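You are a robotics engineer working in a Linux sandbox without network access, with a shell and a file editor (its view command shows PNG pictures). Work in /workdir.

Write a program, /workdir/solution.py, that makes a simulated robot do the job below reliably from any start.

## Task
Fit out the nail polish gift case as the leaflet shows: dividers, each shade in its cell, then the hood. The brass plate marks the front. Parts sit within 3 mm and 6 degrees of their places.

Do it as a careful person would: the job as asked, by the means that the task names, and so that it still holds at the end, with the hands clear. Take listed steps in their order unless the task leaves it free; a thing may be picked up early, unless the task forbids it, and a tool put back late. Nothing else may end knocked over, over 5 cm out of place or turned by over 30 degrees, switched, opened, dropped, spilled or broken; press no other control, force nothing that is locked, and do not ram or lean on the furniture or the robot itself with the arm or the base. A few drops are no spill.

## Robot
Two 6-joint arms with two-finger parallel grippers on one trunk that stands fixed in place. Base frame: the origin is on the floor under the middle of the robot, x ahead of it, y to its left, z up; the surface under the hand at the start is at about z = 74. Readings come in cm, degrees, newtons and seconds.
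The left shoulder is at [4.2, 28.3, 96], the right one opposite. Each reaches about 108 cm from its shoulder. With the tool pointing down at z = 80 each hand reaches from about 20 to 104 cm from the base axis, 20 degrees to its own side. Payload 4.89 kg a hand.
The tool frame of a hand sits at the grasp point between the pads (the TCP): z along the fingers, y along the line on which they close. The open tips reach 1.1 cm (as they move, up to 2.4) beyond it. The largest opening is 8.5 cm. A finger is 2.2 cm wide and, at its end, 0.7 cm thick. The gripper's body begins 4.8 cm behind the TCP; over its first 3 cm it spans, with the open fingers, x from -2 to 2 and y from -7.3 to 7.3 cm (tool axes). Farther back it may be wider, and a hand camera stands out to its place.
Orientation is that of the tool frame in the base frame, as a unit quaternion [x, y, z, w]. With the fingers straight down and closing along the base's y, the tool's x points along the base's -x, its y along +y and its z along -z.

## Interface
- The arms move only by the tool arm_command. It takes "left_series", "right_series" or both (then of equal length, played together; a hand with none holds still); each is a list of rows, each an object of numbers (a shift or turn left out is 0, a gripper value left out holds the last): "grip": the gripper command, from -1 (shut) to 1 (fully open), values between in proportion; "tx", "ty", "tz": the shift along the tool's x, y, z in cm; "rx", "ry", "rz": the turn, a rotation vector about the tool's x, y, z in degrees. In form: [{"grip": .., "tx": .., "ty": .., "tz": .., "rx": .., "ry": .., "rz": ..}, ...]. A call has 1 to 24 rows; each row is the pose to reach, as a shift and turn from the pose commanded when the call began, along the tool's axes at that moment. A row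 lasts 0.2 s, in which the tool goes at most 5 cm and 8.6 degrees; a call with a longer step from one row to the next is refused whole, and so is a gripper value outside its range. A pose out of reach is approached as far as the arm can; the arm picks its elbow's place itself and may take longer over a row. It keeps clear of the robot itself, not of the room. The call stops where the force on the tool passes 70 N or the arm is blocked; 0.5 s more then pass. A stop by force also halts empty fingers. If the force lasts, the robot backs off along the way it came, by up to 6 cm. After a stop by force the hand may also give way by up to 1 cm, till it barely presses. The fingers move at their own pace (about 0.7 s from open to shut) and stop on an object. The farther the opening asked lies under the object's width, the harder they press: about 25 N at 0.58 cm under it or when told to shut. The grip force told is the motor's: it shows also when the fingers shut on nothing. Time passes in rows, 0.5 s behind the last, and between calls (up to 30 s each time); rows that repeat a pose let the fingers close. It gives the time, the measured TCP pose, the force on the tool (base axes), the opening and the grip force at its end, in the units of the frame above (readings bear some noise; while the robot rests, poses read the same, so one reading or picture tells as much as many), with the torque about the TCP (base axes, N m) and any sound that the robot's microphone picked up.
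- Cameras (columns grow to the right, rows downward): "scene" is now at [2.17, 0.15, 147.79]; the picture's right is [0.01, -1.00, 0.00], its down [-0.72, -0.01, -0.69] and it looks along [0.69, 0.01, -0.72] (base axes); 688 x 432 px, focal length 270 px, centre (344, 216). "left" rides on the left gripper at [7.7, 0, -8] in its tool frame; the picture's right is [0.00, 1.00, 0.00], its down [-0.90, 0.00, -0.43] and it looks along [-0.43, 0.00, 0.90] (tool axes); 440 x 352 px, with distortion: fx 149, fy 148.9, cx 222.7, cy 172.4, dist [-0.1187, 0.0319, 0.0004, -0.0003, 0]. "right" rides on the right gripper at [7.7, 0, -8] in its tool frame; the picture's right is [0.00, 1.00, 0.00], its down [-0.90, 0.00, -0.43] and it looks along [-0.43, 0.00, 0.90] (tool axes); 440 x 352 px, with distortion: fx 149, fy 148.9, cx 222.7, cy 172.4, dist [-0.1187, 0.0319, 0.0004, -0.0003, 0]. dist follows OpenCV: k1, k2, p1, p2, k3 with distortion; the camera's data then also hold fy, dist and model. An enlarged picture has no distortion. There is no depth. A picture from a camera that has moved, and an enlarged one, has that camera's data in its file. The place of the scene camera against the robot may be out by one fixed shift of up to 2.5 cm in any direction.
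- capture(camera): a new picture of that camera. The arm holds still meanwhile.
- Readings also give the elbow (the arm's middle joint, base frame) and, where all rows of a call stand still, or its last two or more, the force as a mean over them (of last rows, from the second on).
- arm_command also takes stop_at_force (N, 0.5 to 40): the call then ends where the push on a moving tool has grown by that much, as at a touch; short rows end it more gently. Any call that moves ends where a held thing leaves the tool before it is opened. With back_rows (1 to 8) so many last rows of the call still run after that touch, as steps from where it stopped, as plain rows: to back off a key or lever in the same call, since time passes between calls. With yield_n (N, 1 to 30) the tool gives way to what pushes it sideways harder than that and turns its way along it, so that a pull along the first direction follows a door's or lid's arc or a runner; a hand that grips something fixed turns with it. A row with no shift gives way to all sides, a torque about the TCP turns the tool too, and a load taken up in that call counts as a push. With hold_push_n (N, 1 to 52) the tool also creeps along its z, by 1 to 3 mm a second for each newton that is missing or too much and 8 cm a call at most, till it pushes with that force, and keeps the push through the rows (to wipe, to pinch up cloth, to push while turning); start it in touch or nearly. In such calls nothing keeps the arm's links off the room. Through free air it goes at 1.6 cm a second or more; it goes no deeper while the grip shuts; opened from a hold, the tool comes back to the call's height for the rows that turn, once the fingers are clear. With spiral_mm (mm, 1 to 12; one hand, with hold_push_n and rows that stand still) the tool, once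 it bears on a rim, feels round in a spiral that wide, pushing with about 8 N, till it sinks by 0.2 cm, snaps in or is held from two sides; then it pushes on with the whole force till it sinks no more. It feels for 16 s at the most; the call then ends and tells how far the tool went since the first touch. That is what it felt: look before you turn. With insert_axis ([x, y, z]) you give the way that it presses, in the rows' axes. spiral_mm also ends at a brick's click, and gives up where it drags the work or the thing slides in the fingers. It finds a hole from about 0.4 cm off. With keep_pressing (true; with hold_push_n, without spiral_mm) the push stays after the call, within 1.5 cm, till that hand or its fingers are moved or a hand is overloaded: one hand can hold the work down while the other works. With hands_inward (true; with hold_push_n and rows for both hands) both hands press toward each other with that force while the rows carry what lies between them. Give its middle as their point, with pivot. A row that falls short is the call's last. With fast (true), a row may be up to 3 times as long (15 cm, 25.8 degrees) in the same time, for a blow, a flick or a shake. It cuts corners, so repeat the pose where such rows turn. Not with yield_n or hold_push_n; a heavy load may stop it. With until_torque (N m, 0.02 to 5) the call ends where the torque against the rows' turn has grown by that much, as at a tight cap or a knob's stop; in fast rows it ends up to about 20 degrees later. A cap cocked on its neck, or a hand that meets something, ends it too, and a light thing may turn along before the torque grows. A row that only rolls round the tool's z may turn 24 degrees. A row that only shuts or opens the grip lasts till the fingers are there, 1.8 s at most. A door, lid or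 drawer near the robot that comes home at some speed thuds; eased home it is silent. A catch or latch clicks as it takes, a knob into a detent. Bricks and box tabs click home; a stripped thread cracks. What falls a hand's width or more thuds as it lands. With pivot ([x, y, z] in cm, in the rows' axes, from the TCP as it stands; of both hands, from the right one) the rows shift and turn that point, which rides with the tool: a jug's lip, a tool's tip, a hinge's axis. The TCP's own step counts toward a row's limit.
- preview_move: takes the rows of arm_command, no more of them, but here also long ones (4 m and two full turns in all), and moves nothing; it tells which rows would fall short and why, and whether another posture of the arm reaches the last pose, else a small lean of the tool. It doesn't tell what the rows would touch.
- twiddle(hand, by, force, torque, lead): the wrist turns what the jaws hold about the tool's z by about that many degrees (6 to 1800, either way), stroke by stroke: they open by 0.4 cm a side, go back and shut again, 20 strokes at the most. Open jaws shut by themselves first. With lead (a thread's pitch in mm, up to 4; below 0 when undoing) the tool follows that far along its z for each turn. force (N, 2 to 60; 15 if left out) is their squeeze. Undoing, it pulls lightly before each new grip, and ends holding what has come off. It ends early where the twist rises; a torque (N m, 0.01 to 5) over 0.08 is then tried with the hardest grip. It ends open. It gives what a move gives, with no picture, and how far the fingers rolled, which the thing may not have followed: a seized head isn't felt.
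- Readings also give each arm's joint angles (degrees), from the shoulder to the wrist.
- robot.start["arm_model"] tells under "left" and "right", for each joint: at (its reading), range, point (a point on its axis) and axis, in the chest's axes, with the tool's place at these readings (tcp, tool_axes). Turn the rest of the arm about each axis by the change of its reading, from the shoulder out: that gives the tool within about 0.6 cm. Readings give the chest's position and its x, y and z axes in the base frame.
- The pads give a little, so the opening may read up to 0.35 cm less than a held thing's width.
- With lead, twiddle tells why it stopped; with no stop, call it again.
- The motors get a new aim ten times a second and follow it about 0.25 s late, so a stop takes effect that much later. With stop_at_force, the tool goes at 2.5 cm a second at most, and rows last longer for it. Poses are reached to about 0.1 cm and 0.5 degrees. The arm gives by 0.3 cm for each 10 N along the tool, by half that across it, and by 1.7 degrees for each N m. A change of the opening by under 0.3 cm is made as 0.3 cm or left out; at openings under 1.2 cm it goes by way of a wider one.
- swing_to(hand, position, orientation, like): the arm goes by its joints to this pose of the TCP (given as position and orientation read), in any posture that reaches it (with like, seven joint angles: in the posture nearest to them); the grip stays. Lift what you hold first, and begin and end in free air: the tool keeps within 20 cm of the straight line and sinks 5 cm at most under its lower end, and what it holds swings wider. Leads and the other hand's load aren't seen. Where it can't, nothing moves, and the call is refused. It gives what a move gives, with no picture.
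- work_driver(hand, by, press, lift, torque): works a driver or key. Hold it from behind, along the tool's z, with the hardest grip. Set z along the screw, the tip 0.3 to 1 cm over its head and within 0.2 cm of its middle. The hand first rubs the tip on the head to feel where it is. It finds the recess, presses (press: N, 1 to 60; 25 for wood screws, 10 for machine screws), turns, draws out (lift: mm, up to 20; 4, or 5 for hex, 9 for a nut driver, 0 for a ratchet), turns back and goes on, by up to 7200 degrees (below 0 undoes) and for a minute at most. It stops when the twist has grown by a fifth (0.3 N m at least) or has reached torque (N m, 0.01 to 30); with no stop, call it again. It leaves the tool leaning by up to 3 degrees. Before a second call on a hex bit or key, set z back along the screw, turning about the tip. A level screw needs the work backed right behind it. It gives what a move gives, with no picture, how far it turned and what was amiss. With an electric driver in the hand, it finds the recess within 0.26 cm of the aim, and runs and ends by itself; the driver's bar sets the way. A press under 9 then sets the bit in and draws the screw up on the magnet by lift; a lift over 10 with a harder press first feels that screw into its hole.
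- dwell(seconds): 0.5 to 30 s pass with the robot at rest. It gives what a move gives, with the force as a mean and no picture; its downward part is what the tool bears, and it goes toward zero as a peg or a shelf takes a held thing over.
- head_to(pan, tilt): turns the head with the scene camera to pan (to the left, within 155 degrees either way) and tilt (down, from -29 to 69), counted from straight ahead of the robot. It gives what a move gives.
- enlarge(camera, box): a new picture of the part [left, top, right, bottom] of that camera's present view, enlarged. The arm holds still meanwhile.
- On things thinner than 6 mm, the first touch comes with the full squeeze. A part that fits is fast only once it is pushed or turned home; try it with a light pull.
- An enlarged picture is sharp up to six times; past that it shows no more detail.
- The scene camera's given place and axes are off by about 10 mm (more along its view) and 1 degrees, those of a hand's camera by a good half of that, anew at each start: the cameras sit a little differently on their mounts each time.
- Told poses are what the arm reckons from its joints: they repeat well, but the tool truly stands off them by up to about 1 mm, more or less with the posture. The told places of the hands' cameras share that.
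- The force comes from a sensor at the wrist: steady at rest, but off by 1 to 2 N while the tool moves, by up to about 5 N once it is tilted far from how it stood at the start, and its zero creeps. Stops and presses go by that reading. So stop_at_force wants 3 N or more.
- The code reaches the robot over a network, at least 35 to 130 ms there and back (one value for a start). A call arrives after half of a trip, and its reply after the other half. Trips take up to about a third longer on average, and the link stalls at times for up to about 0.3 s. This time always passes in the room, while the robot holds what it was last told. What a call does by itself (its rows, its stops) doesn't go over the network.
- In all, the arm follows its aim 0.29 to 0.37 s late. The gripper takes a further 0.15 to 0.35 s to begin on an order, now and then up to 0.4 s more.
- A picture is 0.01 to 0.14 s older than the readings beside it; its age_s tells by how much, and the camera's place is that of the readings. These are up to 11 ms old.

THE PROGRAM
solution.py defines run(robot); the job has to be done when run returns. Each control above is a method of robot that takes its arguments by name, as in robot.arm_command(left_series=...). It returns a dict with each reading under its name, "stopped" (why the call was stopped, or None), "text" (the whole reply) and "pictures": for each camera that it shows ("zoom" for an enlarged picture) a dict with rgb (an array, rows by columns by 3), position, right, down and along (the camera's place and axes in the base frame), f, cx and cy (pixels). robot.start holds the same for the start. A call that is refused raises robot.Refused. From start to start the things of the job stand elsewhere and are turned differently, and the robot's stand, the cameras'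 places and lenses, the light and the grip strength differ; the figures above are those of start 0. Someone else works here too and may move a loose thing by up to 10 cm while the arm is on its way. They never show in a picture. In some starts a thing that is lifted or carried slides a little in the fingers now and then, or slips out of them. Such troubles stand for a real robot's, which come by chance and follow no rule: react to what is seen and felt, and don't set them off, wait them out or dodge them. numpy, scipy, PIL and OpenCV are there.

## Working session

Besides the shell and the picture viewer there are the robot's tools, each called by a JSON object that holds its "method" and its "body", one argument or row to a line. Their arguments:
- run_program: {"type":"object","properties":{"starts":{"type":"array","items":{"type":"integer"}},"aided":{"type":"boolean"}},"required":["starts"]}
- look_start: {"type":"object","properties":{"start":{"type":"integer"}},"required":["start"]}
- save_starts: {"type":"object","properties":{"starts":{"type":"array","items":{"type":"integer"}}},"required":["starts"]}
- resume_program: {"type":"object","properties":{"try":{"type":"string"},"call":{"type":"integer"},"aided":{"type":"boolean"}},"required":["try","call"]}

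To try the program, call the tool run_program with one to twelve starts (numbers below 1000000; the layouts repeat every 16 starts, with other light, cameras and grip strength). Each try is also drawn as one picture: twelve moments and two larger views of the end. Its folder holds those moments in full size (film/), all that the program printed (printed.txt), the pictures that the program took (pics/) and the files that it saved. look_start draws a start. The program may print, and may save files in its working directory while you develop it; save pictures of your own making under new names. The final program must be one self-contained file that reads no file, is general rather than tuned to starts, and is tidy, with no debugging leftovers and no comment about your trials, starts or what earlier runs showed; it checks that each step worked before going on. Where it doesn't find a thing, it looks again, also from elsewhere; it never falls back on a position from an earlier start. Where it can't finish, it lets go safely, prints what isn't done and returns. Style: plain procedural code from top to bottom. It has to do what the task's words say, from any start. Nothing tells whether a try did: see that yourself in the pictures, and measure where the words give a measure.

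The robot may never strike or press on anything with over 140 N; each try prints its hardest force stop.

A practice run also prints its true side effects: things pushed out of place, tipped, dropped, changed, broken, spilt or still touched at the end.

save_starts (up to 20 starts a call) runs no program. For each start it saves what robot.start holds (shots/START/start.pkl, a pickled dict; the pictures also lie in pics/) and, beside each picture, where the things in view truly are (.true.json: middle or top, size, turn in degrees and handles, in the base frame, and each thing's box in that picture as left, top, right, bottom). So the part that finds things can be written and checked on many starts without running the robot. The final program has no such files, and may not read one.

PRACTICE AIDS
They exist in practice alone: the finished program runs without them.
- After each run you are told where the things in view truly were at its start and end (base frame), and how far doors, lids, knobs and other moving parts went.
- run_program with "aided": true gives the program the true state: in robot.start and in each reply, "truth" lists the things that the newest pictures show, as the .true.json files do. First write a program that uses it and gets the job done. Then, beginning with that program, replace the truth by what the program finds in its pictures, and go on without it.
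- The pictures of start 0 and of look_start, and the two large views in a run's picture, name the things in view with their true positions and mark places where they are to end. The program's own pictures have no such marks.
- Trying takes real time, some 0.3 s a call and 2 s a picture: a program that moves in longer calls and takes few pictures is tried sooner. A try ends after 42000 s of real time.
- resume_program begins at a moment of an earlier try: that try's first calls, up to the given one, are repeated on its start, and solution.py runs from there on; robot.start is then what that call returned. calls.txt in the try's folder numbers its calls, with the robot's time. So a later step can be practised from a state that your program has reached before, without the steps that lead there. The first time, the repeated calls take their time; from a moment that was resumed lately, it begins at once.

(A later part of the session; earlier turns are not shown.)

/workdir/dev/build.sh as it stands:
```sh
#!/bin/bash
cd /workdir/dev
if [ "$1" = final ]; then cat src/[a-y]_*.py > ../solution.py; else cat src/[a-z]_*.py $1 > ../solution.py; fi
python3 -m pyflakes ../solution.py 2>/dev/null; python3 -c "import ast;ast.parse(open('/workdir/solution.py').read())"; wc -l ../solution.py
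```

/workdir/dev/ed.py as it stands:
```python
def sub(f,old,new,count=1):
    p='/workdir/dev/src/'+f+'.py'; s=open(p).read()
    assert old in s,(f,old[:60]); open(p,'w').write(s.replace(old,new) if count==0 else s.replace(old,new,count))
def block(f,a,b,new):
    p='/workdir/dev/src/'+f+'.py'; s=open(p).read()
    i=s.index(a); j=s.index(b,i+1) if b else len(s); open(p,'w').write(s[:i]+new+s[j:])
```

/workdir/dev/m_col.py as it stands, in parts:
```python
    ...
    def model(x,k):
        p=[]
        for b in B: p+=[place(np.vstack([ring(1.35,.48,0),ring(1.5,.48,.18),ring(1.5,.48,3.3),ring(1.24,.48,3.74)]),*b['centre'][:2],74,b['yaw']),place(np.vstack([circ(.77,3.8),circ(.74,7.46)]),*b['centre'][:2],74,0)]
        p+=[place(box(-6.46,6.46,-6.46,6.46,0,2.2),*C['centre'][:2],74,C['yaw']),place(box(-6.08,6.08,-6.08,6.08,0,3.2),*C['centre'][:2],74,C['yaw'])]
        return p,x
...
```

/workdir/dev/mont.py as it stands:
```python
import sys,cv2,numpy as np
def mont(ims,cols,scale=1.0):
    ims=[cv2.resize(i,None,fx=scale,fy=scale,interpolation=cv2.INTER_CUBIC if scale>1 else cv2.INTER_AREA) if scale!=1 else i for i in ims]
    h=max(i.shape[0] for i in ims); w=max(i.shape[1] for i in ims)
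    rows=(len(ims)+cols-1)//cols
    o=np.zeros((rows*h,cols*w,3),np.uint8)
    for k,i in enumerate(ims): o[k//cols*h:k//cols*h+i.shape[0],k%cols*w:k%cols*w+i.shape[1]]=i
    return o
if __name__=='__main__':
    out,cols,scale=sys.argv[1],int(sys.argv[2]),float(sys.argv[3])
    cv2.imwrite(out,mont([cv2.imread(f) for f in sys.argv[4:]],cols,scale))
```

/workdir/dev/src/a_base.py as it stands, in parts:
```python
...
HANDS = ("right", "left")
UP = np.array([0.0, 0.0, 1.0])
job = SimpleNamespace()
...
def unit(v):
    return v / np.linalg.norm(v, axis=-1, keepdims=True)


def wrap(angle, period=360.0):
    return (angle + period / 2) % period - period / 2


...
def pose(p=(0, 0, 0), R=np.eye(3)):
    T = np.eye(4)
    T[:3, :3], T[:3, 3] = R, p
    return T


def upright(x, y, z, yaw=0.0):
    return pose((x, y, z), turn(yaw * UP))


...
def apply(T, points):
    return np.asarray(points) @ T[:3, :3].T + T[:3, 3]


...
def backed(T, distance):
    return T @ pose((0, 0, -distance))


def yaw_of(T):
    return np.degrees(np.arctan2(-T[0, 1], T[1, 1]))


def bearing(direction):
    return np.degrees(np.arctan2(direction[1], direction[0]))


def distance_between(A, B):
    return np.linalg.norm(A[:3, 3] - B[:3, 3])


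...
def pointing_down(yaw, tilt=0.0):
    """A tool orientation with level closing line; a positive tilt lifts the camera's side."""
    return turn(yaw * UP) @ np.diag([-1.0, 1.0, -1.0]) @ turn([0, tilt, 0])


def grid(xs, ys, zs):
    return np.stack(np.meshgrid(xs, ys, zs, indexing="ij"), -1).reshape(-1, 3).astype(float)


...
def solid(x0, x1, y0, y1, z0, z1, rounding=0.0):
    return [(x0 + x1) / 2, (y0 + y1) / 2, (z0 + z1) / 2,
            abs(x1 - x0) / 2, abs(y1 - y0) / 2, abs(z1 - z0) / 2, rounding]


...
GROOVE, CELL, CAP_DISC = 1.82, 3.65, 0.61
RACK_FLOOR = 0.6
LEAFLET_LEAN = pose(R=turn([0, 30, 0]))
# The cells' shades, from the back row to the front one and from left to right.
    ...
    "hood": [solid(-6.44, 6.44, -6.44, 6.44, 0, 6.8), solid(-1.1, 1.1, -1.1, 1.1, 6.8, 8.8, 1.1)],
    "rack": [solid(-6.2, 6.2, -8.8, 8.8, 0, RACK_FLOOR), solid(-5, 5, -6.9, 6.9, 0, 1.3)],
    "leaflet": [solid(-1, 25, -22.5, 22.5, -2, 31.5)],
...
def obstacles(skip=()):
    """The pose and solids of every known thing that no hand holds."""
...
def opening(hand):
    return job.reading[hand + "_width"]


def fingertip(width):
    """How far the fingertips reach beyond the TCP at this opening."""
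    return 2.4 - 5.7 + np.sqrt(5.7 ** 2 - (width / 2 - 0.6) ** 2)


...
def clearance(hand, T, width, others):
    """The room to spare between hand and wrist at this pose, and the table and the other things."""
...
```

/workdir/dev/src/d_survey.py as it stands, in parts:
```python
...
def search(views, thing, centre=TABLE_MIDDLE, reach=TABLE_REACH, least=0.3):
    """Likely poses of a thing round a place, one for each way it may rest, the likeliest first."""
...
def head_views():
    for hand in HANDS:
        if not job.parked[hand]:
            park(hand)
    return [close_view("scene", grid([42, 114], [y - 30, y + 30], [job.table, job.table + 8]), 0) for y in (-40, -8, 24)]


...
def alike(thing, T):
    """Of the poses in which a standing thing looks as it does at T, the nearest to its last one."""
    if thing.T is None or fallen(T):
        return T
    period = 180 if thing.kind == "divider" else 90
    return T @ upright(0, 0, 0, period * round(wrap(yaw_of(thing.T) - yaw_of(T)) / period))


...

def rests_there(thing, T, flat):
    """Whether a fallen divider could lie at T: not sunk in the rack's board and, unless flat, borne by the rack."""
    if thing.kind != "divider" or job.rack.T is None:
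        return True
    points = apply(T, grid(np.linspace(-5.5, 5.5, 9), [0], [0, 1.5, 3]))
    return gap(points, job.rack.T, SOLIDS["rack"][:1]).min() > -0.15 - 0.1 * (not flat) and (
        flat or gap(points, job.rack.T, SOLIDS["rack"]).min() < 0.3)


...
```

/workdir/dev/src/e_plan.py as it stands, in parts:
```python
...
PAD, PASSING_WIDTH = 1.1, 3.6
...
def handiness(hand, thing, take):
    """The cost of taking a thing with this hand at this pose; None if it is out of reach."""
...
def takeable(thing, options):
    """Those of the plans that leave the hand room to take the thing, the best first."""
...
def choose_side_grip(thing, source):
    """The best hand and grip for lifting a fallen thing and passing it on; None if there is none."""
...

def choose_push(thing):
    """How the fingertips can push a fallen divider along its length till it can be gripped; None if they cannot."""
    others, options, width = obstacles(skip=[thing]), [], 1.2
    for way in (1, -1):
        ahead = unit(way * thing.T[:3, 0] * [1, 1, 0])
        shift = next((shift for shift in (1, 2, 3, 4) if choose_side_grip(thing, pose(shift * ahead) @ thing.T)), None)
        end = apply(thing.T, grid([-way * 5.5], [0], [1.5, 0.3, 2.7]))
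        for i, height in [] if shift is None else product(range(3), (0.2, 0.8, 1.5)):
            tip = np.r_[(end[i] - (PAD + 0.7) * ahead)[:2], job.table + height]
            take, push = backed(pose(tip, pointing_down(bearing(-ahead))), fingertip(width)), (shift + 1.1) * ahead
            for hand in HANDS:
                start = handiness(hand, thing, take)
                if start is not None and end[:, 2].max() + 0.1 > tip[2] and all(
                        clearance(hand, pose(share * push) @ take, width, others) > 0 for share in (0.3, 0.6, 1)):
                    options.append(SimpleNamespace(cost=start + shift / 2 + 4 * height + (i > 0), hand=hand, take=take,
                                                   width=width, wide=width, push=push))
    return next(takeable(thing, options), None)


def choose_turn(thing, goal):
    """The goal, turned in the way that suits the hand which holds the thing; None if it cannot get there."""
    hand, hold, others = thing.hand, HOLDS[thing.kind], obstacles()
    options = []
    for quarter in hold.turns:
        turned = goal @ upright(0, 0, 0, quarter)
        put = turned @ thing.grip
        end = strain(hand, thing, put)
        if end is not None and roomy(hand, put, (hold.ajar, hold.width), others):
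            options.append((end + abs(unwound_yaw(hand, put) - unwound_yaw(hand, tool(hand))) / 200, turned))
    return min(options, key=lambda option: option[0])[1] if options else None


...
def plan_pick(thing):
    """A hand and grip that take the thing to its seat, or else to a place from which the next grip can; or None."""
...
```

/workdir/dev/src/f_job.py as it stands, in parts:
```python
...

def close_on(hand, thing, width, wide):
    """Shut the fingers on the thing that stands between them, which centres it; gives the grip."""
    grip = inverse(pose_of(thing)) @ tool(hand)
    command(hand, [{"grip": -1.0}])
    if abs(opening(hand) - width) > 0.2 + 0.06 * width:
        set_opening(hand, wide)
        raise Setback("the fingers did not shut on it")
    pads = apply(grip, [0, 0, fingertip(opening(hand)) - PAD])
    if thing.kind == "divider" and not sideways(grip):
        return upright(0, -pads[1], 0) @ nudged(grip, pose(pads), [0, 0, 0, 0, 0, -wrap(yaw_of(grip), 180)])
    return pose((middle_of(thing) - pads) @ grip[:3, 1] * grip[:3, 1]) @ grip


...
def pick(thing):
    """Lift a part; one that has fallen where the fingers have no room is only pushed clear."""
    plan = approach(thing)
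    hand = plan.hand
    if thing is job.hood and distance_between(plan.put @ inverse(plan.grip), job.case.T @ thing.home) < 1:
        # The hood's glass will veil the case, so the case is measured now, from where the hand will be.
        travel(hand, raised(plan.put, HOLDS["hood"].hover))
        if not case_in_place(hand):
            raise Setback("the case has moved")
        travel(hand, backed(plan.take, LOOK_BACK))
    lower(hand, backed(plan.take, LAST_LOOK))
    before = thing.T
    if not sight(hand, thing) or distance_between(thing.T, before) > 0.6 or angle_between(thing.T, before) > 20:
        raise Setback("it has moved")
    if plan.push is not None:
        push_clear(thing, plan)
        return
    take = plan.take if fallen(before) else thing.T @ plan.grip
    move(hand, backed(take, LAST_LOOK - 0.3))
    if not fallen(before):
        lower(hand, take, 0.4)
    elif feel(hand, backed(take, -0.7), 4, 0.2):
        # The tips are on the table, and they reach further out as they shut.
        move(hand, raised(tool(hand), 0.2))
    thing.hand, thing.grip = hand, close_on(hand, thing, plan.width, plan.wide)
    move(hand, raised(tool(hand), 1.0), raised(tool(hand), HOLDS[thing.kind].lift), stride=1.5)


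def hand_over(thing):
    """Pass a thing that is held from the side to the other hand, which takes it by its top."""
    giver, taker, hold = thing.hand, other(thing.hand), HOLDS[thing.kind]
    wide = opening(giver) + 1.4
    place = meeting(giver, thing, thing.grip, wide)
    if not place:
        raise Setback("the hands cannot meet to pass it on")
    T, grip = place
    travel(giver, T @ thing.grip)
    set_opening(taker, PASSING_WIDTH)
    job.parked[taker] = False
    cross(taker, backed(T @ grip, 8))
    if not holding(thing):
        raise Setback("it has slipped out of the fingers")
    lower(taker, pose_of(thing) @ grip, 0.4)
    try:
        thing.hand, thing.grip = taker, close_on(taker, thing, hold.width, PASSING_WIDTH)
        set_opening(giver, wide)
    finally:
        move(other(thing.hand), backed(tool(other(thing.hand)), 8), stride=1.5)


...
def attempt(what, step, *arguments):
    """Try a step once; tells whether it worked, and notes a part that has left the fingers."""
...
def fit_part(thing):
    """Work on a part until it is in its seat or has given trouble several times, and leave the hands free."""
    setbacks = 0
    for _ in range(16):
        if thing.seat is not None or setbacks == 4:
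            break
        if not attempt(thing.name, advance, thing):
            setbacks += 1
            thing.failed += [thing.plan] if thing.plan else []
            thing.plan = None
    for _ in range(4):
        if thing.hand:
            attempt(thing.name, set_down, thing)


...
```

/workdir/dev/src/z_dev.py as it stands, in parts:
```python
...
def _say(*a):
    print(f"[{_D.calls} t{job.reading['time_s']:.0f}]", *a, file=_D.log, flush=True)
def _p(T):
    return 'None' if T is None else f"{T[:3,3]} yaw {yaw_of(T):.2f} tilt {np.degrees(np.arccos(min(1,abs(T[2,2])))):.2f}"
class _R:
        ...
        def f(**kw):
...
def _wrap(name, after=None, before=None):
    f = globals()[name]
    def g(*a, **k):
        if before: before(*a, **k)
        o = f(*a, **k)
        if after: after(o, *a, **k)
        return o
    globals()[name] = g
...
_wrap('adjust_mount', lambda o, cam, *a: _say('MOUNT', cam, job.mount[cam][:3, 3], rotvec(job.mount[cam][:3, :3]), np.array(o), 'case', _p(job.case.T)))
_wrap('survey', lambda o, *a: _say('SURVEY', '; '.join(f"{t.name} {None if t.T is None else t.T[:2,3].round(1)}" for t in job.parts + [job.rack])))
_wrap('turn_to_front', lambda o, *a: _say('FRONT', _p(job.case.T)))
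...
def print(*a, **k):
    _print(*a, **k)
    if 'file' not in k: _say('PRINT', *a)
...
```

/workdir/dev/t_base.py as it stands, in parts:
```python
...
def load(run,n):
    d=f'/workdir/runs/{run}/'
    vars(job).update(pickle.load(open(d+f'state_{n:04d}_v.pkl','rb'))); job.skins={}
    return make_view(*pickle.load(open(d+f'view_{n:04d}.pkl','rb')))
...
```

```bash
cd /workdir/runs/017_start19 && sed -n '/INJECT/,$p' dev.txt | grep -vE "refine|settled|REL|grip foot|scan|BEGIN|sight" | awk '/TRUE held/{if(n++>3)next} {print}' | head -56 | cut -c1-160
```

```text
[59 t106] INJECT back pink divider [ -0.61   0.83   0.   -11.38   0.    -1.65]
[65 t117] PRINT back pink divider: it has slipped out of the fingers
[65 t117]   plan back pink divider right [ 70.5  -31.77  78.39] yaw 90.12 tilt 10.00 cost 1.23 w 0.4 push None
[68 t122]    TRUE moved pink divider [ 66.9 -33.   74.2] -89.0 90 from [ 74.5 -32.   76.1]
[68 t122]      fallen v68 0.88 [ 66.98 -32.97  74.53] [-0.03 -0.99 -0.11]
[68 t122]   plan back pink divider right [ 65.58 -25.71  76.64] yaw 91.63 tilt 0.00 cost 3.38 w 1.2 push [ 0.12 -4.1   0.  ]
[71 t126]      fallen v71 0.77 [ 66.96 -32.99  74.46] [-0.01 -0.99 -0.15]
[71 t126]      fallen v71 0.75 [ 66.96 -32.99  74.49] [-0.01 -0.98 -0.18]
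[71 t126]   plan back pink divider right [ 65.6  -25.72  76.64] yaw 91.36 tilt 0.00 cost 3.3 w 1.2 push [ 0.1 -4.1  0. ]
[73 t131]      fallen v73 0.67 [ 66.94 -33.    74.47] [-0.   -0.98 -0.19]
[73 t131]      fallen v73 0.66 [ 66.94 -33.    74.47] [-0.   -0.98 -0.19]
[76 t140]   plan back pink divider right [ 67.14 -40.68  76.57] yaw -88.57 tilt 0.00 cost 2.5 w 3.0 push None
[80 t149]    TRUE moved pink divider [ 67.  -36.4  74.2] -89.0 90 from [ 66.9 -33.   74.2]
[80 t149]      fallen v80 0.82 [ 67.01 -36.37  74.49] [ 0.02 -0.98 -0.18]
[80 t149]      fallen v80 0.81 [ 67.01 -36.37  74.49] [ 0.02 -0.98 -0.18]
[80 t149]   plan back pink divider right [ 67.1  -40.67  76.57] yaw -88.87 tilt 0.00 cost 1.0 w 3.0 push None
[82 t154]      fallen v82 0.81 [ 67.   -36.38  74.48] [ 0.02 -0.99 -0.17]
[82 t154]      fallen v82 0.81 [ 67.   -36.38  74.48] [ 0.02 -0.99 -0.17]
[84 t156]    STOP arm_command stopped in row 19 (right hand): the force on the tool changed by as much as was asked; the commanded [[-0.4, 1.0, 0.7]]
[84 t161]   touch 0.33 [-0.4, 1.0, 0.7] [ 67.14 -40.63  76.19] yaw -89.19 tilt 0.32
[86 t163]   closed 3.01 39.9 [0.2, -0.2, 0.0]
[92 t181]   closed 0.56 37.2 [0.7, -3.9, 0.1]
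[94 t184] PASSED back pink divider [58.44 -1.05 95.04] yaw 23.07 tilt 50.65 [[-1.7, 0.0, -0.6], [1.5, -3.5, 0.4]]
[98 t195]    STOP arm_command stopped in row 21 (left hand): the force on the tool changed by as much as was asked; the commanded  [[-0.3, -0.1, 1.2]]
[98 t200]   touch 1.4 [-0.3, -0.1, 1.2] [56.82 -5.06 77.51] yaw 0.23 tilt 0.41
[100 t203] DOWN back pink divider [53.   -5.   74.04] yaw -0.00 tilt 0.00
[100 t203]   plan back pink divider right [53.22 -5.   77.78] yaw -0.00 tilt 10.00 cost 0.98 w 0.4 push None
[104 t214]    TRUE moved pink divider [53.1 -5.1 75.5] -180.0 0 from [ 67.  -36.4  74.2]
[104 t214]   plan back pink divider right [53.26 -5.02 77.78] yaw 0.37 tilt 10.00 cost 0.05 w 0.4 push None
[109 t222]   closed 0.4 35.8 [0.2, 0.0, 0.9]
[112 t227]    TRUE held pink divider true-est [-0.05  0.05 -0.02] dyaw 0.3 tilt 0
[114 t231]    TRUE held pink divider true-est [-0.08 -0.01  0.03] dyaw 0.3 tilt 0
[121 t243]    STOP arm_command stopped in row 16 (right hand): the force on the tool changed by as much as was asked; the commanded [[-0.9, -1.0, 1.1]]
[121 t247]   touch 0.69 [-0.9, -1.0, 1.1] [ 77.65 -17.31  78.32] yaw -8.29 tilt 9.67
[121 t247] HOME back pink divider [ 0.11  0.02 -0.11]
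[124 t250]    TRUE moved pink divider [ 77.3 -17.3  76.1] 172.0 0 from [53.1 -5.1 75.5]
[124 t250] SEAT back pink divider True
[124 t250]   plan front pink divider right [ 74.4  -32.16  78.38] yaw -92.00 tilt 10.00 cost 1.12 w 0.4 push None
[127 t255]   plan front pink divider right [ 74.51 -32.19  78.38] yaw -89.85 tilt 10.00 cost 0.42 w 0.4 push None
[132 t264]   closed 0.4 36.0 [-0.8, 0.1, 0.5]
[133 t265] INJECT front pink divider [-0.56 -0.9   0.    0.58  0.    2.  ]
[139 t278] PRINT front pink divider: it has slipped out of the fingers
[139 t278]   plan front pink divider right [ 74.52 -31.79  78.39] yaw 90.11 tilt 10.00 cost 1.23 w 0.4 push None
[142 t283]    TRUE moved pink divider [ 76.7 -32.7  75.2] -90.0 71 from [ 77.3 -17.3  76.1]
[142 t283]    TRUE moved cream divider [ 78.7 -32.   76.1] -90.0 9 from [ 82.5 -32.   76.1]
[142 t283]      fallen v142 0.91 [ 76.67 -32.67  75.28] [ 0.02 -0.93 -0.37]
[142 t283]   plan front pink divider right [ 76.63 -25.37  77.94] yaw 90.32 tilt 0.00 cost 7.58 w 1.2 push [ 0.02 -4.1  -0.  ]
[145 t287]      fallen v145 0.89 [ 76.71 -32.72  75.34] [-0.01 -0.96  0.29]
[145 t287]      fallen v145 0.90 [ 76.71 -32.72  75.34] [ 0.02 -0.96 -0.3 ]
[145 t287]   plan front pink divider right [ 76.68 -25.42  77.94] yaw 90.23 tilt 0.00 cost 7.5 w 1.2 push [ 0.02 -4.1  -0.  ]
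[147 t291]      fallen v147 0.88 [ 76.71 -32.74  75.35] [-0.02 -0.95  0.31]
[147 t291]      fallen v147 0.85 [ 76.65 -32.71  75.34] [ 0.01 -0.94 -0.34]
[150 t300]   plan front pink divider right [ 76.83 -40.48  77.03] yaw -89.67 tilt 0.00 cost 2.5 w 2.96 push None
[154 t309]    TRUE moved pink divider [ 76.7 -36.2  75.2] -90.0 71 from [ 76.7 -32.7  75.2]
[154 t309]    TRUE moved cream divider [ 78.7 -35.8  76.1] -90.0 9 from [ 78.7 -32.   76.1]
[154 t309]      fallen v154 0.89 [ 76.7  -36.12  75.34] [-0.   -0.95  0.32]
```

```bash
cd /workdir/runs/017_start19 && sed -n '/^.154 t309/,$p' dev.txt | grep -E "TRUE moved|touch|PRINT" | head -12 | cut -c1-150; cd ../../dev; python3 - <<'E'
import cv2,pickle,numpy as np
ims=[cv2.resize(pickle.load(open(f'/workdir/runs/017_start19/view_{n:04d}.pkl','rb'))[0]['rgb'][:,:,::-1],(500,400)) for n in (142,147,154)]
cv2.imwrite('a.png',np.hstack(ims))
E
```

```text
[154 t309]    TRUE moved pink divider [ 76.7 -36.2  75.2] -90.0 71 from [ 76.7 -32.7  75.2]
[154 t309]    TRUE moved cream divider [ 78.7 -35.8  76.1] -90.0 9 from [ 78.7 -32.   76.1]
[160 t328] PRINT front pink divider: the fingers did not shut on it
[162 t330]    TRUE moved pink divider [ 77.4 -36.   76.1] -84.0 0 from [ 76.7 -36.2  75.2]
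[162 t330]    TRUE moved cream divider [ 78.5 -35.8  76.1] -90.0 0 from [ 78.7 -35.8  76.1]
[172 t354] PRINT front pink divider: the fingers did not shut on it
[180 t370] PRINT front pink divider: the fingers did not shut on it
[188 t387] PRINT front pink divider: the fingers did not shut on it
[190 t389]    TRUE moved cream divider [ 78.5 -36.   76.1] -90.0 0 from [ 78.5 -35.8  76.1]
[196 t404] PRINT front pink divider: the fingers did not shut on it
[205 t426] PRINT front pink divider: the fingers did not shut on it
[207 t428]    TRUE moved pink divider [ 77.5 -36.2  76.1] -85.0 0 from [ 77.4 -36.   76.1]
```

View /workdir/dev/a.png

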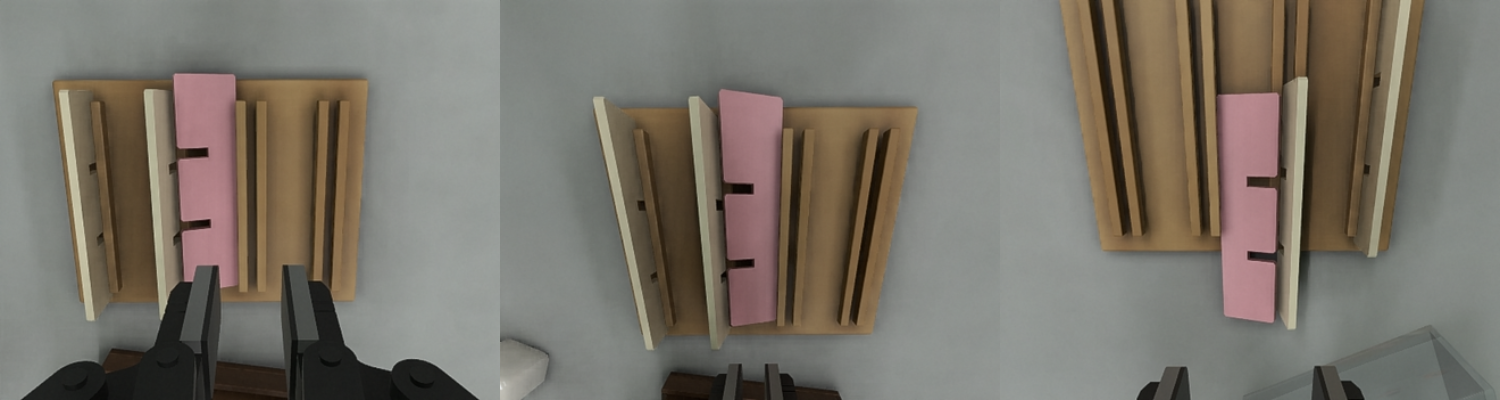

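```bash
cd /workdir/dev
cat > e.py <<'E'
from ed import *
sub('a_base', '''    "rack": [solid(-6.2, 6.2, -8.8, 8.8, 0, RACK_FLOOR), solid(-5, 5, -6.9, 6.9, 0, 1.3)],''',
'''    "rack": [solid(-6, 6, -8.6, 8.6, 0, RACK_FLOOR)] + [solid(-4.8, 4.8, y - 0.75, y + 0.75, 0, 1.3) for y in RACK_SLOTS],''')
sub('a_base', 'RACK_FLOOR = 0.6\n', 'RACK_FLOOR, RACK_SLOTS = 0.6, (-6, -2, 2, 6)\n')
sub('d_survey', 'grid(np.linspace(-5.5, 5.5, 9), [0], [0, 1.5, 3])', 'grid(np.linspace(-5.5, 5.5, 9), [0], np.linspace(0, 3, 7))')
sub('d_survey', 'def rests_there', '''def align_rack(divider):
    """Correct the rack's place by a divider that has been measured in one of its slots."""
    if job.rack.T is not None:
        T = min((divider.T @ upright(0, y, -RACK_FLOOR) for y in RACK_SLOTS), key=lambda T: distance_between(T, job.rack.T))
        if distance_between(T, job.rack.T) < 1.2 and abs(wrap(yaw_of(T) - yaw_of(job.rack.T), 180)) < 7:
            job.rack.T = T


def look_round():
    """Note which of the standing loose parts have shifted."""
    views = head_views()
    for part in job.parts:
        if part.seat is None and part.T is not None and not part.astray:
            for T in search(views, part, part.T[:2, 3], 12, 0.5):
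                if distance_between(T, part.T) > 0.8:
                    part.T = alike(part, T)


def rests_there''')
block('e_plan', 'def choose_push', 'def choose_turn', '''def choose_push(thing):
    """How shut fingers can push a fallen divider along its length till it can be gripped; None if they cannot."""
    others, options = obstacles(skip=[thing]), []
    for way in (1, -1):
        ahead = unit(way * thing.T[:3, 0] * [1, 1, 0])
        shift = next((shift for shift in (1, 2, 3, 4) if choose_side_grip(thing, pose(shift * ahead) @ thing.T)), None)
        for z, height in [] if shift is None else product(np.linspace(0.3, 2.7, 13), (0.2, 0.8, 1.5)):
            end = apply(thing.T, [-way * 5.5, 0, z])
            tip = np.r_[(end - (PAD + 0.7) * ahead)[:2], job.table + height]
            take, push = backed(pose(tip, pointing_down(bearing(-ahead))), fingertip(0)), (shift + 1.1) * ahead
            room = min(clearance("right", pose(share * push) @ take, 0, others, tips=True) for share in (0, 0.5, 1))
            for hand in HANDS if room > 0 and end[2] + 0.1 > tip[2] else ():
                start = handiness(hand, thing, take)
                if start is not None and clearance(hand, pose(push) @ take, 0, others) > 0:
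                    cost = start + shift / 2 + 2 * height + abs(z - 1.5) - 10 * min(room, 0.4)
                    options.append(SimpleNamespace(cost=cost, hand=hand, take=take, width=0, wide=0, push=push))
    return next(takeable(thing, options), None)


''')
# room beside the tips: measured a little above the surface they run on
block('e_plan', '            room = min(clearance("right"', '                    options.append(SimpleNamespace(cost=cost, hand=hand, take=take, width=0', '''            for hand in HANDS if end[2] + 0.1 > tip[2] else ():
                start = handiness(hand, thing, take)
                if start is not None and all(clearance(hand, pose(share * push) @ take, 0, others) > 0 for share in (1, 0.5)):
                    room = clearance(hand, pose(push + 0.3 * UP) @ take, 0, others)
                    cost = start + shift / 2 + 2 * height + abs(z - 1.5) - 10 * room
''')
sub('f_job', '''    if plan.push is not None:
        push_clear''', '''    if thing.kind == "divider" and not thing.failed:
        align_rack(thing)
    if plan.push is not None:
        push_clear''')
sub('f_job', '''    if abs(opening(hand) - width) > 0.2 + 0.06 * width:''', '''    if not -0.2 - 0.06 * width < opening(hand) - width < leeway:''')
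sub('f_job', 'def close_on(hand, thing, width, wide):', 'def close_on(hand, thing, width, wide, leeway=0.3):')
sub('f_job', 'close_on(taker, thing, hold.width, PASSING_WIDTH)', 'close_on(taker, thing, hold.width, PASSING_WIDTH, 1.0)')
sub('f_job', '''            thing.plan = None
    for _ in range(4):''', '''            thing.plan = None
            if setbacks == 2 and not thing.hand:
                attempt("looking round", look_round)
    for _ in range(4):''')
sub('z_dev', "_wrap('survey',", "_wrap('align_rack', lambda o, *a: _say('  rack', _p(job.rack.T)))\n_wrap('look_round', lambda o, *a: _say('ROUND', '; '.join(f\"{t.name} {t.T[:2,3].round(1)}\" for t in job.parts if t.T is not None and t.seat is None)))\n_wrap('survey',")
E
python3 e.py; cat > t.py <<'E'
from t_base import *
v=load('017_start19',147); th=job.things['front pink divider']; print(opening('right'),job.rack.T[:3,3],yaw_of(job.rack.T),job.things['left cream divider'].T[:3,3])
job.rack.T=upright(76.5,-32,job.table,90); th.failed=[]
t=time.time(); p=plan_pick(th); print(p.hand,p.take[:3,3],p.take[2,3]-fingertip(0),p.push,p.cost,time.time()-t)
v=load('017_start19',73); th=job.things['back pink divider'];job.rack.T=upright(76.5,-32,job.table,90); th.failed=[]
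t=time.time(); p=plan_pick(th); print(p.hand,p.take[:3,3],p.take[2,3]-fingertip(0),p.push,p.cost,time.time()-t)
E
OMP_NUM_THREADS=1 python3 t.py; ./build.sh x_drop.py
```

```text
1.21 [ 76.47 -31.99  74.04] 88.0 [ 78.81 -32.12  74.64]
right [ 76.49 -25.42  77.21] 74.83839014065664 [ 0.02 -4.1  -0.  ] 0.3696403651860374 0.3048210144042969
right [ 66.39 -25.7   76.61] 74.23839014065665 [ 0.1 -4.1  0. ] -1.1977966863314298 0.21744775772094727
1795 ../solution.py
```

{"method": "run_program", "body": {
  "starts": [19,21,24],
  "aided": true
}}

```text
start 19: the program ran to its end; ended at 1155 s after 567 calls; force stops 0; side effects: none; picture: runs/018_start19/film.png
truly, at the start (base frame, cm): gift case middle [77.5, -15.5, 75.6], turned 172.0 degrees; pink divider middle [70.5, -32.0, 76.1], turned -90.0 degrees; pink divider middle [74.5, -32.0, 76.1], turned -90.0 degrees; cream divider middle [78.5, -32.0, 76.1], turned -90.0 degrees; cream divider middle [82.5, -32.0, 76.1], turned -90.0 degrees; red polish bottle middle [79.3, 0.8, 77.7], turned -103.0 degrees; orange polish bottle middle [67.9, 6.7, 77.7], turned 50.0 degrees; yellow polish bottle middle [74.7, 9.5, 77.7], turned 167.0 degrees; pink polish bottle middle [59.8, 7.0, 77.7], turned 144.0 degrees; white polish bottle middle [93.3, -23.8, 77.7], turned -118.0 degrees; green polish bottle middle [61.4, -12.8, 77.7], turned 150.0 degrees; purple polish bottle middle [67.6, 0.5, 77.7], turned -17.0 degrees; blue polish bottle middle [83.2, 17.2, 77.7], turned -129.0 degrees; teal polish bottle middle [102.1, 4.6, 77.7], turned -72.0 degrees; clear hood middle [84.6, -51.1, 78.4], turned -66.0 degrees
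truly, at the end (base frame, cm): gift case middle [76.7, -15.4, 75.6], turned 168.0 degrees; pink divider middle [76.4, -17.2, 76.1], turned -12.0 degrees; pink divider middle [77.1, -13.6, 76.1], turned -12.0 degrees; cream divider middle [78.5, -15.8, 76.1], turned -102.0 degrees; cream divider middle [74.9, -15.0, 76.1], turned 78.0 degrees; red polish bottle middle [79.6, -19.6, 78.3], turned 78.0 degrees; orange polish bottle middle [67.0, 6.6, 77.7], turned 45.0 degrees; yellow polish bottle middle [72.4, -18.2, 78.3], turned 168.0 degrees; pink polish bottle middle [59.8, 7.0, 77.7], turned 144.0 degrees; white polish bottle middle [76.7, -15.3, 78.3], turned 78.0 degrees; green polish bottle middle [61.4, -12.8, 77.7], turned 150.0 degrees; purple polish bottle middle [67.6, 0.4, 77.7], turned -21.0 degrees; blue polish bottle middle [83.2, 17.2, 77.7], turned -129.0 degrees; teal polish bottle middle [102.1, 4.6, 77.7], turned -72.0 degrees; clear hood middle [84.6, -51.1, 78.4], turned -66.0 degrees
back pink divider: it has slipped out of the fingers
front pink divider: the right hand was stopped: stopped in row 5 (right hand): the held thing left the tool; the commanded pose is now the measured one
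front pink divider: it has slipped out of the fingers
front pink divider: no hand can take it from where it is
left cream divider: it has slipped out of the fingers
right cream divider: it has slipped out of the fingers
right cream divider: it has moved
yellow polish: it has slipped out of the fingers
yellow polish: no hand can take it from where it is
red polish: it has slipped out of the fingers
white polish: it has slipped out of the fingers
Not done: orange polish, green polish, pink polish, teal polish, blue polish, purple polish, hood

start 21: the program ran to its end; ended at 356 s after 187 calls; force stops 0; side effects: none; picture: runs/018_start21/film.png
truly, at the start (base frame, cm): gift case middle [70.2, -13.5, 75.6], turned 168.0 degrees; pink divider middle [80.5, -32.0, 76.1], turned -90.0 degrees; pink divider middle [84.5, -32.0, 76.1], turned -90.0 degrees; cream divider middle [88.5, -32.0, 76.1], turned -90.0 degrees; cream divider middle [92.5, -32.0, 76.1], turned -90.0 degrees; red polish bottle middle [94.7, 8.5, 77.7], turned -3.0 degrees; orange polish bottle middle [77.9, 19.4, 77.7], turned -155.0 degrees; yellow polish bottle middle [98.1, 2.3, 77.7], turned -120.0 degrees; pink polish bottle middle [91.1, -7.7, 77.7], turned 71.0 degrees; white polish bottle middle [86.9, 2.0, 77.7], turned 4.0 degrees; green polish bottle middle [82.5, -9.2, 77.7], turned 178.0 degrees; purple polish bottle middle [92.9, -14.9, 77.7], turned 157.0 degrees; blue polish bottle middle [87.2, 16.3, 77.7], turned -119.0 degrees; teal polish bottle middle [93.1, 16.8, 77.7], turned 150.0 degrees; clear hood middle [66.6, -38.5, 78.4], turned -161.0 degrees
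truly, at the end (base frame, cm): gift case middle [70.2, -13.5, 75.6], turned 168.0 degrees; pink divider middle [77.8, -32.0, 74.6], turned -93.0 degrees; pink divider middle [70.6, -11.7, 76.1], turned 168.0 degrees; cream divider middle [88.5, -32.0, 76.1], turned -90.0 degrees; cream divider middle [92.5, -32.0, 76.1], turned -90.0 degrees; red polish bottle middle [94.7, 8.5, 77.7], turned -3.0 degrees; orange polish bottle middle [77.9, 19.4, 77.7], turned -155.0 degrees; yellow polish bottle middle [98.1, 2.3, 77.7], turned -120.0 degrees; pink polish bottle middle [91.1, -7.7, 77.7], turned 71.0 degrees; white polish bottle middle [86.9, 2.0, 77.7], turned 4.0 degrees; green polish bottle middle [82.5, -9.2, 77.7], turned 178.0 degrees; purple polish bottle middle [92.9, -14.9, 77.7], turned 157.0 degrees; blue polish bottle middle [87.2, 16.3, 77.7], turned -119.0 degrees; teal polish bottle middle [93.1, 16.8, 77.7], turned 150.0 degrees; clear hood middle [66.6, -38.5, 78.4], turned -161.0 degrees
back pink divider: it has slipped out of the fingers
back pink divider: no hand can take it from where it is
back pink divider: no hand can take it from where it is
back pink divider: no hand can take it from where it is
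front pink divider: it has slipped out of the fingers
back pink divider: no hand can take it from where it is
back pink divider: no hand can take it from where it is
back pink divider: no hand can take it from where it is
back pink divider: no hand can take it from where it is
back pink divider: no hand can take it from where it is
back pink divider: no hand can take it from where it is
back pink divider: no hand can take it from where it is
back pink divider: no hand can take it from where it is
Not done: back pink divider, left cream divider, right cream divider, yellow polish, orange polish, red polish, green polish, white polish, pink polish, teal polish, blue polish, purple polish, hood

start 24: the program ran to its end; ended at 1007 s after 517 calls; force stops 0; side effects: none; picture: runs/018_start24/film.png
truly, at the start (base frame, cm): gift case middle [80.4, 0.6, 75.6], turned -90.0 degrees; pink divider middle [75.5, -17.0, 76.1], turned -90.0 degrees; pink divider middle [79.5, -17.0, 76.1], turned -90.0 degrees; cream divider middle [83.5, -17.0, 76.1], turned -90.0 degrees; cream divider middle [87.5, -17.0, 76.1], turned -90.0 degrees; red polish bottle middle [82.0, 18.8, 77.7], turned 120.0 degrees; orange polish bottle middle [78.4, 27.0, 77.7], turned -168.0 degrees; yellow polish bottle middle [97.6, 1.2, 77.7], turned 101.0 degrees; pink polish bottle middle [62.7, 4.1, 77.7], turned -32.0 degrees; white polish bottle middle [96.7, 16.7, 77.7], turned -154.0 degrees; green polish bottle middle [89.7, 18.1, 77.7], turned 146.0 degrees; purple polish bottle middle [91.4, 2.9, 77.7], turned 121.0 degrees; blue polish bottle middle [74.4, 19.2, 77.7], turned -70.0 degrees; teal polish bottle middle [68.7, -7.1, 77.7], turned -50.0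 degrees; clear hood middle [94.9, -38.8, 78.4], turned 147.0 degrees
truly, at the end (base frame, cm): gift case middle [80.4, 0.6, 75.6], turned -90.0 degrees; pink divider middle [82.2, 0.5, 76.1], turned 90.0 degrees; pink divider middle [78.6, 0.6, 76.1], turned 90.0 degrees; cream divider middle [80.4, -1.2, 76.1], turned 180.0 degrees; red polish bottle middle [84.0, 4.2, 78.3], turned -180.0 degrees; orange polish bottle middle [78.4, 27.0, 77.7], turned -168.0 degrees; yellow polish bottle middle [101.1, 4.6, 75.5], turned 169.0 degrees; pink polish bottle middle [62.7, 4.1, 77.7], turned -32.0 degrees; white polish bottle middle [100.7, 20.8, 75.5], turned 46.0 degrees; green polish bottle middle [89.7, 18.1, 77.7], turned 146.0 degrees; purple polish bottle middle [91.4, 2.9, 77.7], turned 121.0 degrees; blue polish bottle middle [74.4, 19.2, 77.7], turned -70.0 degrees; teal polish bottle middle [68.7, -7.1, 77.7], turned -50.0 degrees; clear hood middle [94.9, -38.8, 78.4], turned 147.0 degrees
back pink divider: it has slipped out of the fingers
front pink divider: it has slipped out of the fingers
left cream divider: it has slipped out of the fingers
right cream divider: it has slipped out of the fingers
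yellow polish: it has slipped out of the fingers
yellow polish: no hand can take it from where it is
yellow polish: no hand can take it from where it is
yellow polish: no hand can take it from where it is
red polish: it has slipped out of the fingers
white polish: it has slipped out of the fingers
white polish: no hand can take it from where it is
white polish: no hand can take it from where it is
white polish: no hand can take it from where it is
yellow polish: no hand can take it from where it is
yellow polish: no hand can take it from where it is
yellow polish: no hand can take it from where it is
yellow polish: no hand can take it from where it is
white polish: no hand can take it from where it is
white polish: no hand can take it from where it is
white polish: no hand can take it from where it is
white polish: no hand can take it from where it is
yellow polish: no hand can take it from where it is
yellow polish: no hand can take it from where it is
yellow polish: no hand can take it from where it is
yellow polish: no hand can take it from where it is
white polish: no hand can take it from where it is
white polish: no hand can take it from where it is
white polish: no hand can take it from where it is
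white polish: no hand can take it from where it is
Not done: yellow polish, orange polish, green polish, white polish, pink polish, teal polish, blue polish, purple polish, hood
```

```bash
cd /workdir/runs/018_start19 && grep -E "INJECT|TRUE moved (gift|orange|purple|yellow)|PASSED|HOME|MISS" dev.txt | cut -c1-130 | head -32; cd ../../dev; ls ../runs/018_start21/view_* | tail -3 | xargs -n1 basename
```

```text
[61 t107] INJECT back pink divider [ 0.43  0.31  0.   11.15  0.    3.06]
[95 t186] PASSED back pink divider [57.94 -1.31 95.25] yaw -0.35 tilt 54.22 [[-2.6, 0.7, -0.9], [1.7, -3.0, 0.0]]
[125 t252] HOME back pink divider [-0.05 -0.02 -0.02]
[148 t285] INJECT front pink divider [-0.09  0.69  0.    8.17  0.    0.48]
[189 t383] PASSED front pink divider [58.46 -1.11 95.09] yaw 27.16 tilt 54.79 [[-1.6, 0.3, -0.5], [1.4, -3.1, 0.7]]
[215 t443] HOME front pink divider [ 0.03 -0.   -0.03]
[231 t465] INJECT left cream divider [ 0.08 -1.17  0.    0.87  0.    0.51]
[253 t506] HOME left cream divider [-0.03  0.   -0.01]
[265 t523] INJECT right cream divider [ 0.78 -0.61  0.    7.3   0.    4.67]
[314 t627]    TRUE moved gift case [ 76.7 -15.4  75.6] 168.0 0 from [ 77.5 -15.5  75.6]
[330 t670] PASSED right cream divider [58.48 -1.07 95.02] yaw 22.93 tilt 49.76 [[-1.9, 0.9, -0.8], [1.4, -3.4, 0.5]]
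[355 t725] HOME right cream divider [ 0.04 -0.03  0.35]
[370 t752] INJECT yellow polish [ 0.    0.   -3.   -2.6  31.89  0.  ]
[379 t766]    TRUE moved orange polish bottle [67.   6.6 77.7] 45.0 0 from [67.9  6.7 77.7]
[379 t766]    TRUE moved yellow polish bottle [71.7  5.  75.5] 142.0 90 from [74.7  9.5 77.7]
[406 t826] PASSED yellow polish [57.97  1.47 94.87] yaw 89.30 tilt 55.16 [[-2.6, 0.9, -0.9], [0.8, -3.9, -0.5]]
[416 t848]    TRUE moved yellow polish bottle [62.1 -5.  77.7] 180.0 0 from [71.7  5.  75.5]
[432 t879] HOME yellow polish [-0.02 -0.01  0.  ]
[435 t882]    TRUE moved yellow polish bottle [ 72.4 -18.2  78.3] 168.0 0 from [62.1 -5.  77.7]
[444 t896] INJECT red polish [  0.     0.    -3.   -31.51  -5.57   0.  ]
[471 t951] PASSED red polish [58.05 -1.34 94.72] yaw -54.65 tilt 45.38 [[-1.9, 1.8, -1.3], [1.1, -3.0, 0.0]]
[496 t1011] HOME red polish [ 0.05  0.01 -0.03]
[508 t1027] INJECT white polish [  0.     0.    -3.   -15.   -28.27   0.  ]
[536 t1087] PASSED white polish [57.95 -1.2  94.53] yaw -90.20 tilt 45.20 [[-3.3, 1.3, -1.7], [1.0, -3.3, 0.5]]
[563 t1148] HOME white polish [-0.11  0.05 -0.01]
view_0182.pkl
view_0184.pkl
view_0186.pkl
```

```bash
cd /workdir/runs/018_start19 && sed -n '/^.265 t523/,/^.330 t670/p' dev.txt | grep -E "plan|TRUE moved|touch|PRINT|closed|ROUND" | cut -c1-140; cd ../../dev; python3 - <<'E'
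import cv2,pickle,numpy as np,glob
fs=[f for f in sorted(glob.glob('/workdir/runs/018_start19/view_0[23]*.pkl')) if 296<=int(f[-8:-4])<=316]
print([f[-8:-4] for f in fs])
fs=fs[-4:-1]+['/workdir/runs/018_start21/view_0186.pkl']
ims=[cv2.resize(pickle.load(open(f,'rb'))[0]['rgb'][:,:,::-1],(480,384)) for f in fs]
cv2.imwrite('a.png',np.hstack(ims))
E
```

```text
[271 t532] PRINT right cream divider: it has slipped out of the fingers
[271 t532]   plan right cream divider right [ 82.79 -32.18  78.39] yaw -89.92 tilt 10.00 cost 1.11 w 0.4 push None
[274 t536]    TRUE moved cream divider [ 87.6 -30.6  74.2] -76.0 90 from [ 79.2 -15.8  76.1]
[274 t536]   plan right cream divider right [ 86.13 -23.43  76.59] yaw 104.07 tilt 0.00 cost -0.82 w 0 push [ 0.51 -2.04 -0.  ]
[278 t546]   plan right cream divider right [ 86.24 -23.42  76.59] yaw 103.82 tilt 0.00 cost -2.2 w 0 push [ 0.5  -2.04  0.  ]
[280 t552] PRINT right cream divider: it has moved
[285 t559] ROUND right cream divider [ 86.2 -30.9]; yellow polish [74.8  9.6]; orange polish [68.   6.8]; red polish [79.4  0.8]; green poli
[285 t559]   plan right cream divider right [ 89.35 -37.66  76.59] yaw -76.11 tilt 0.00 cost 0.3 w 0 push [-0.98  3.98 -0.  ]
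[287 t564]   plan right cream divider right [ 89.31 -37.68  76.59] yaw -76.16 tilt 0.00 cost -0.6 w 0 push [-0.98  3.98  0.  ]
[292 t579]   plan right cream divider right [ 88.47 -34.39  76.59] yaw -76.17 tilt 0.00 cost -1.6 w 0 push [-0.5   2.04  0.  ]
[294 t581]    TRUE moved cream divider [ 86.7 -27.3  74.2] -76.0 90 from [ 87.6 -30.6  74.2]
[294 t581]   plan right cream divider right [ 88.46 -34.33  76.59] yaw -76.10 tilt 0.00 cost -1.6 w 0 push [-0.5   2.04  0.  ]
[299 t595]   plan right cream divider right [ 85.76 -23.31  76.57] yaw 103.83 tilt 0.00 cost 3.03 w 3.0 push None
[303 t604]    TRUE moved cream divider [ 86.4 -25.9  74.2] -76.0 90 from [ 86.7 -27.3  74.2]
[303 t604]   plan right cream divider right [ 85.04 -18.75  76.59] yaw 103.81 tilt 0.00 cost -0.7 w 0 push [ 0.74 -3.01  0.  ]
[306 t609]   plan right cream divider right [ 85.02 -18.69  76.59] yaw 103.85 tilt 0.00 cost -0.7 w 0 push [ 0.74 -3.01  0.  ]
[311 t624]   plan right cream divider right [ 86.05 -23.99  76.55] yaw 103.82 tilt 0.00 cost 1.0 w 3.0 push None
[314 t627]    TRUE moved gift case [ 76.7 -15.4  75.6] 168.0 0 from [ 77.5 -15.5  75.6]
[314 t627]    TRUE moved pink divider [ 76.3 -17.2  76.1] -12.0 0 from [ 77.7 -13.7  76.1]
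[314 t627]    TRUE moved pink divider [ 77.1 -13.6  76.1] -12.0 0 from [ 76.3 -17.2  76.1]
[314 t627]    TRUE moved cream divider [ 78.5 -15.8  76.1] -102.0 0 from [ 86.4 -25.9  74.2]
[314 t627]    TRUE moved cream divider [ 87.  -28.2  74.2] -76.0 90 from [ 78.5 -15.8  76.1]
[314 t627]   plan right cream divider right [ 85.95 -23.96  76.55] yaw 104.07 tilt 0.00 cost 1.0 w 3.0 push None
[318 t640]   touch 0.34 [-1.4, 0.3, 0.9] [ 86.   -23.99  76.19] yaw 104.29 tilt 0.16
[320 t643]   closed 3.01 39.6 [-0.5, 0.7, 0.2]
[328 t666]   closed 0.59 37.6 [1.9, -2.4, 0.0]
['0296', '0303', '0306', '0308', '0314', '0316']
```

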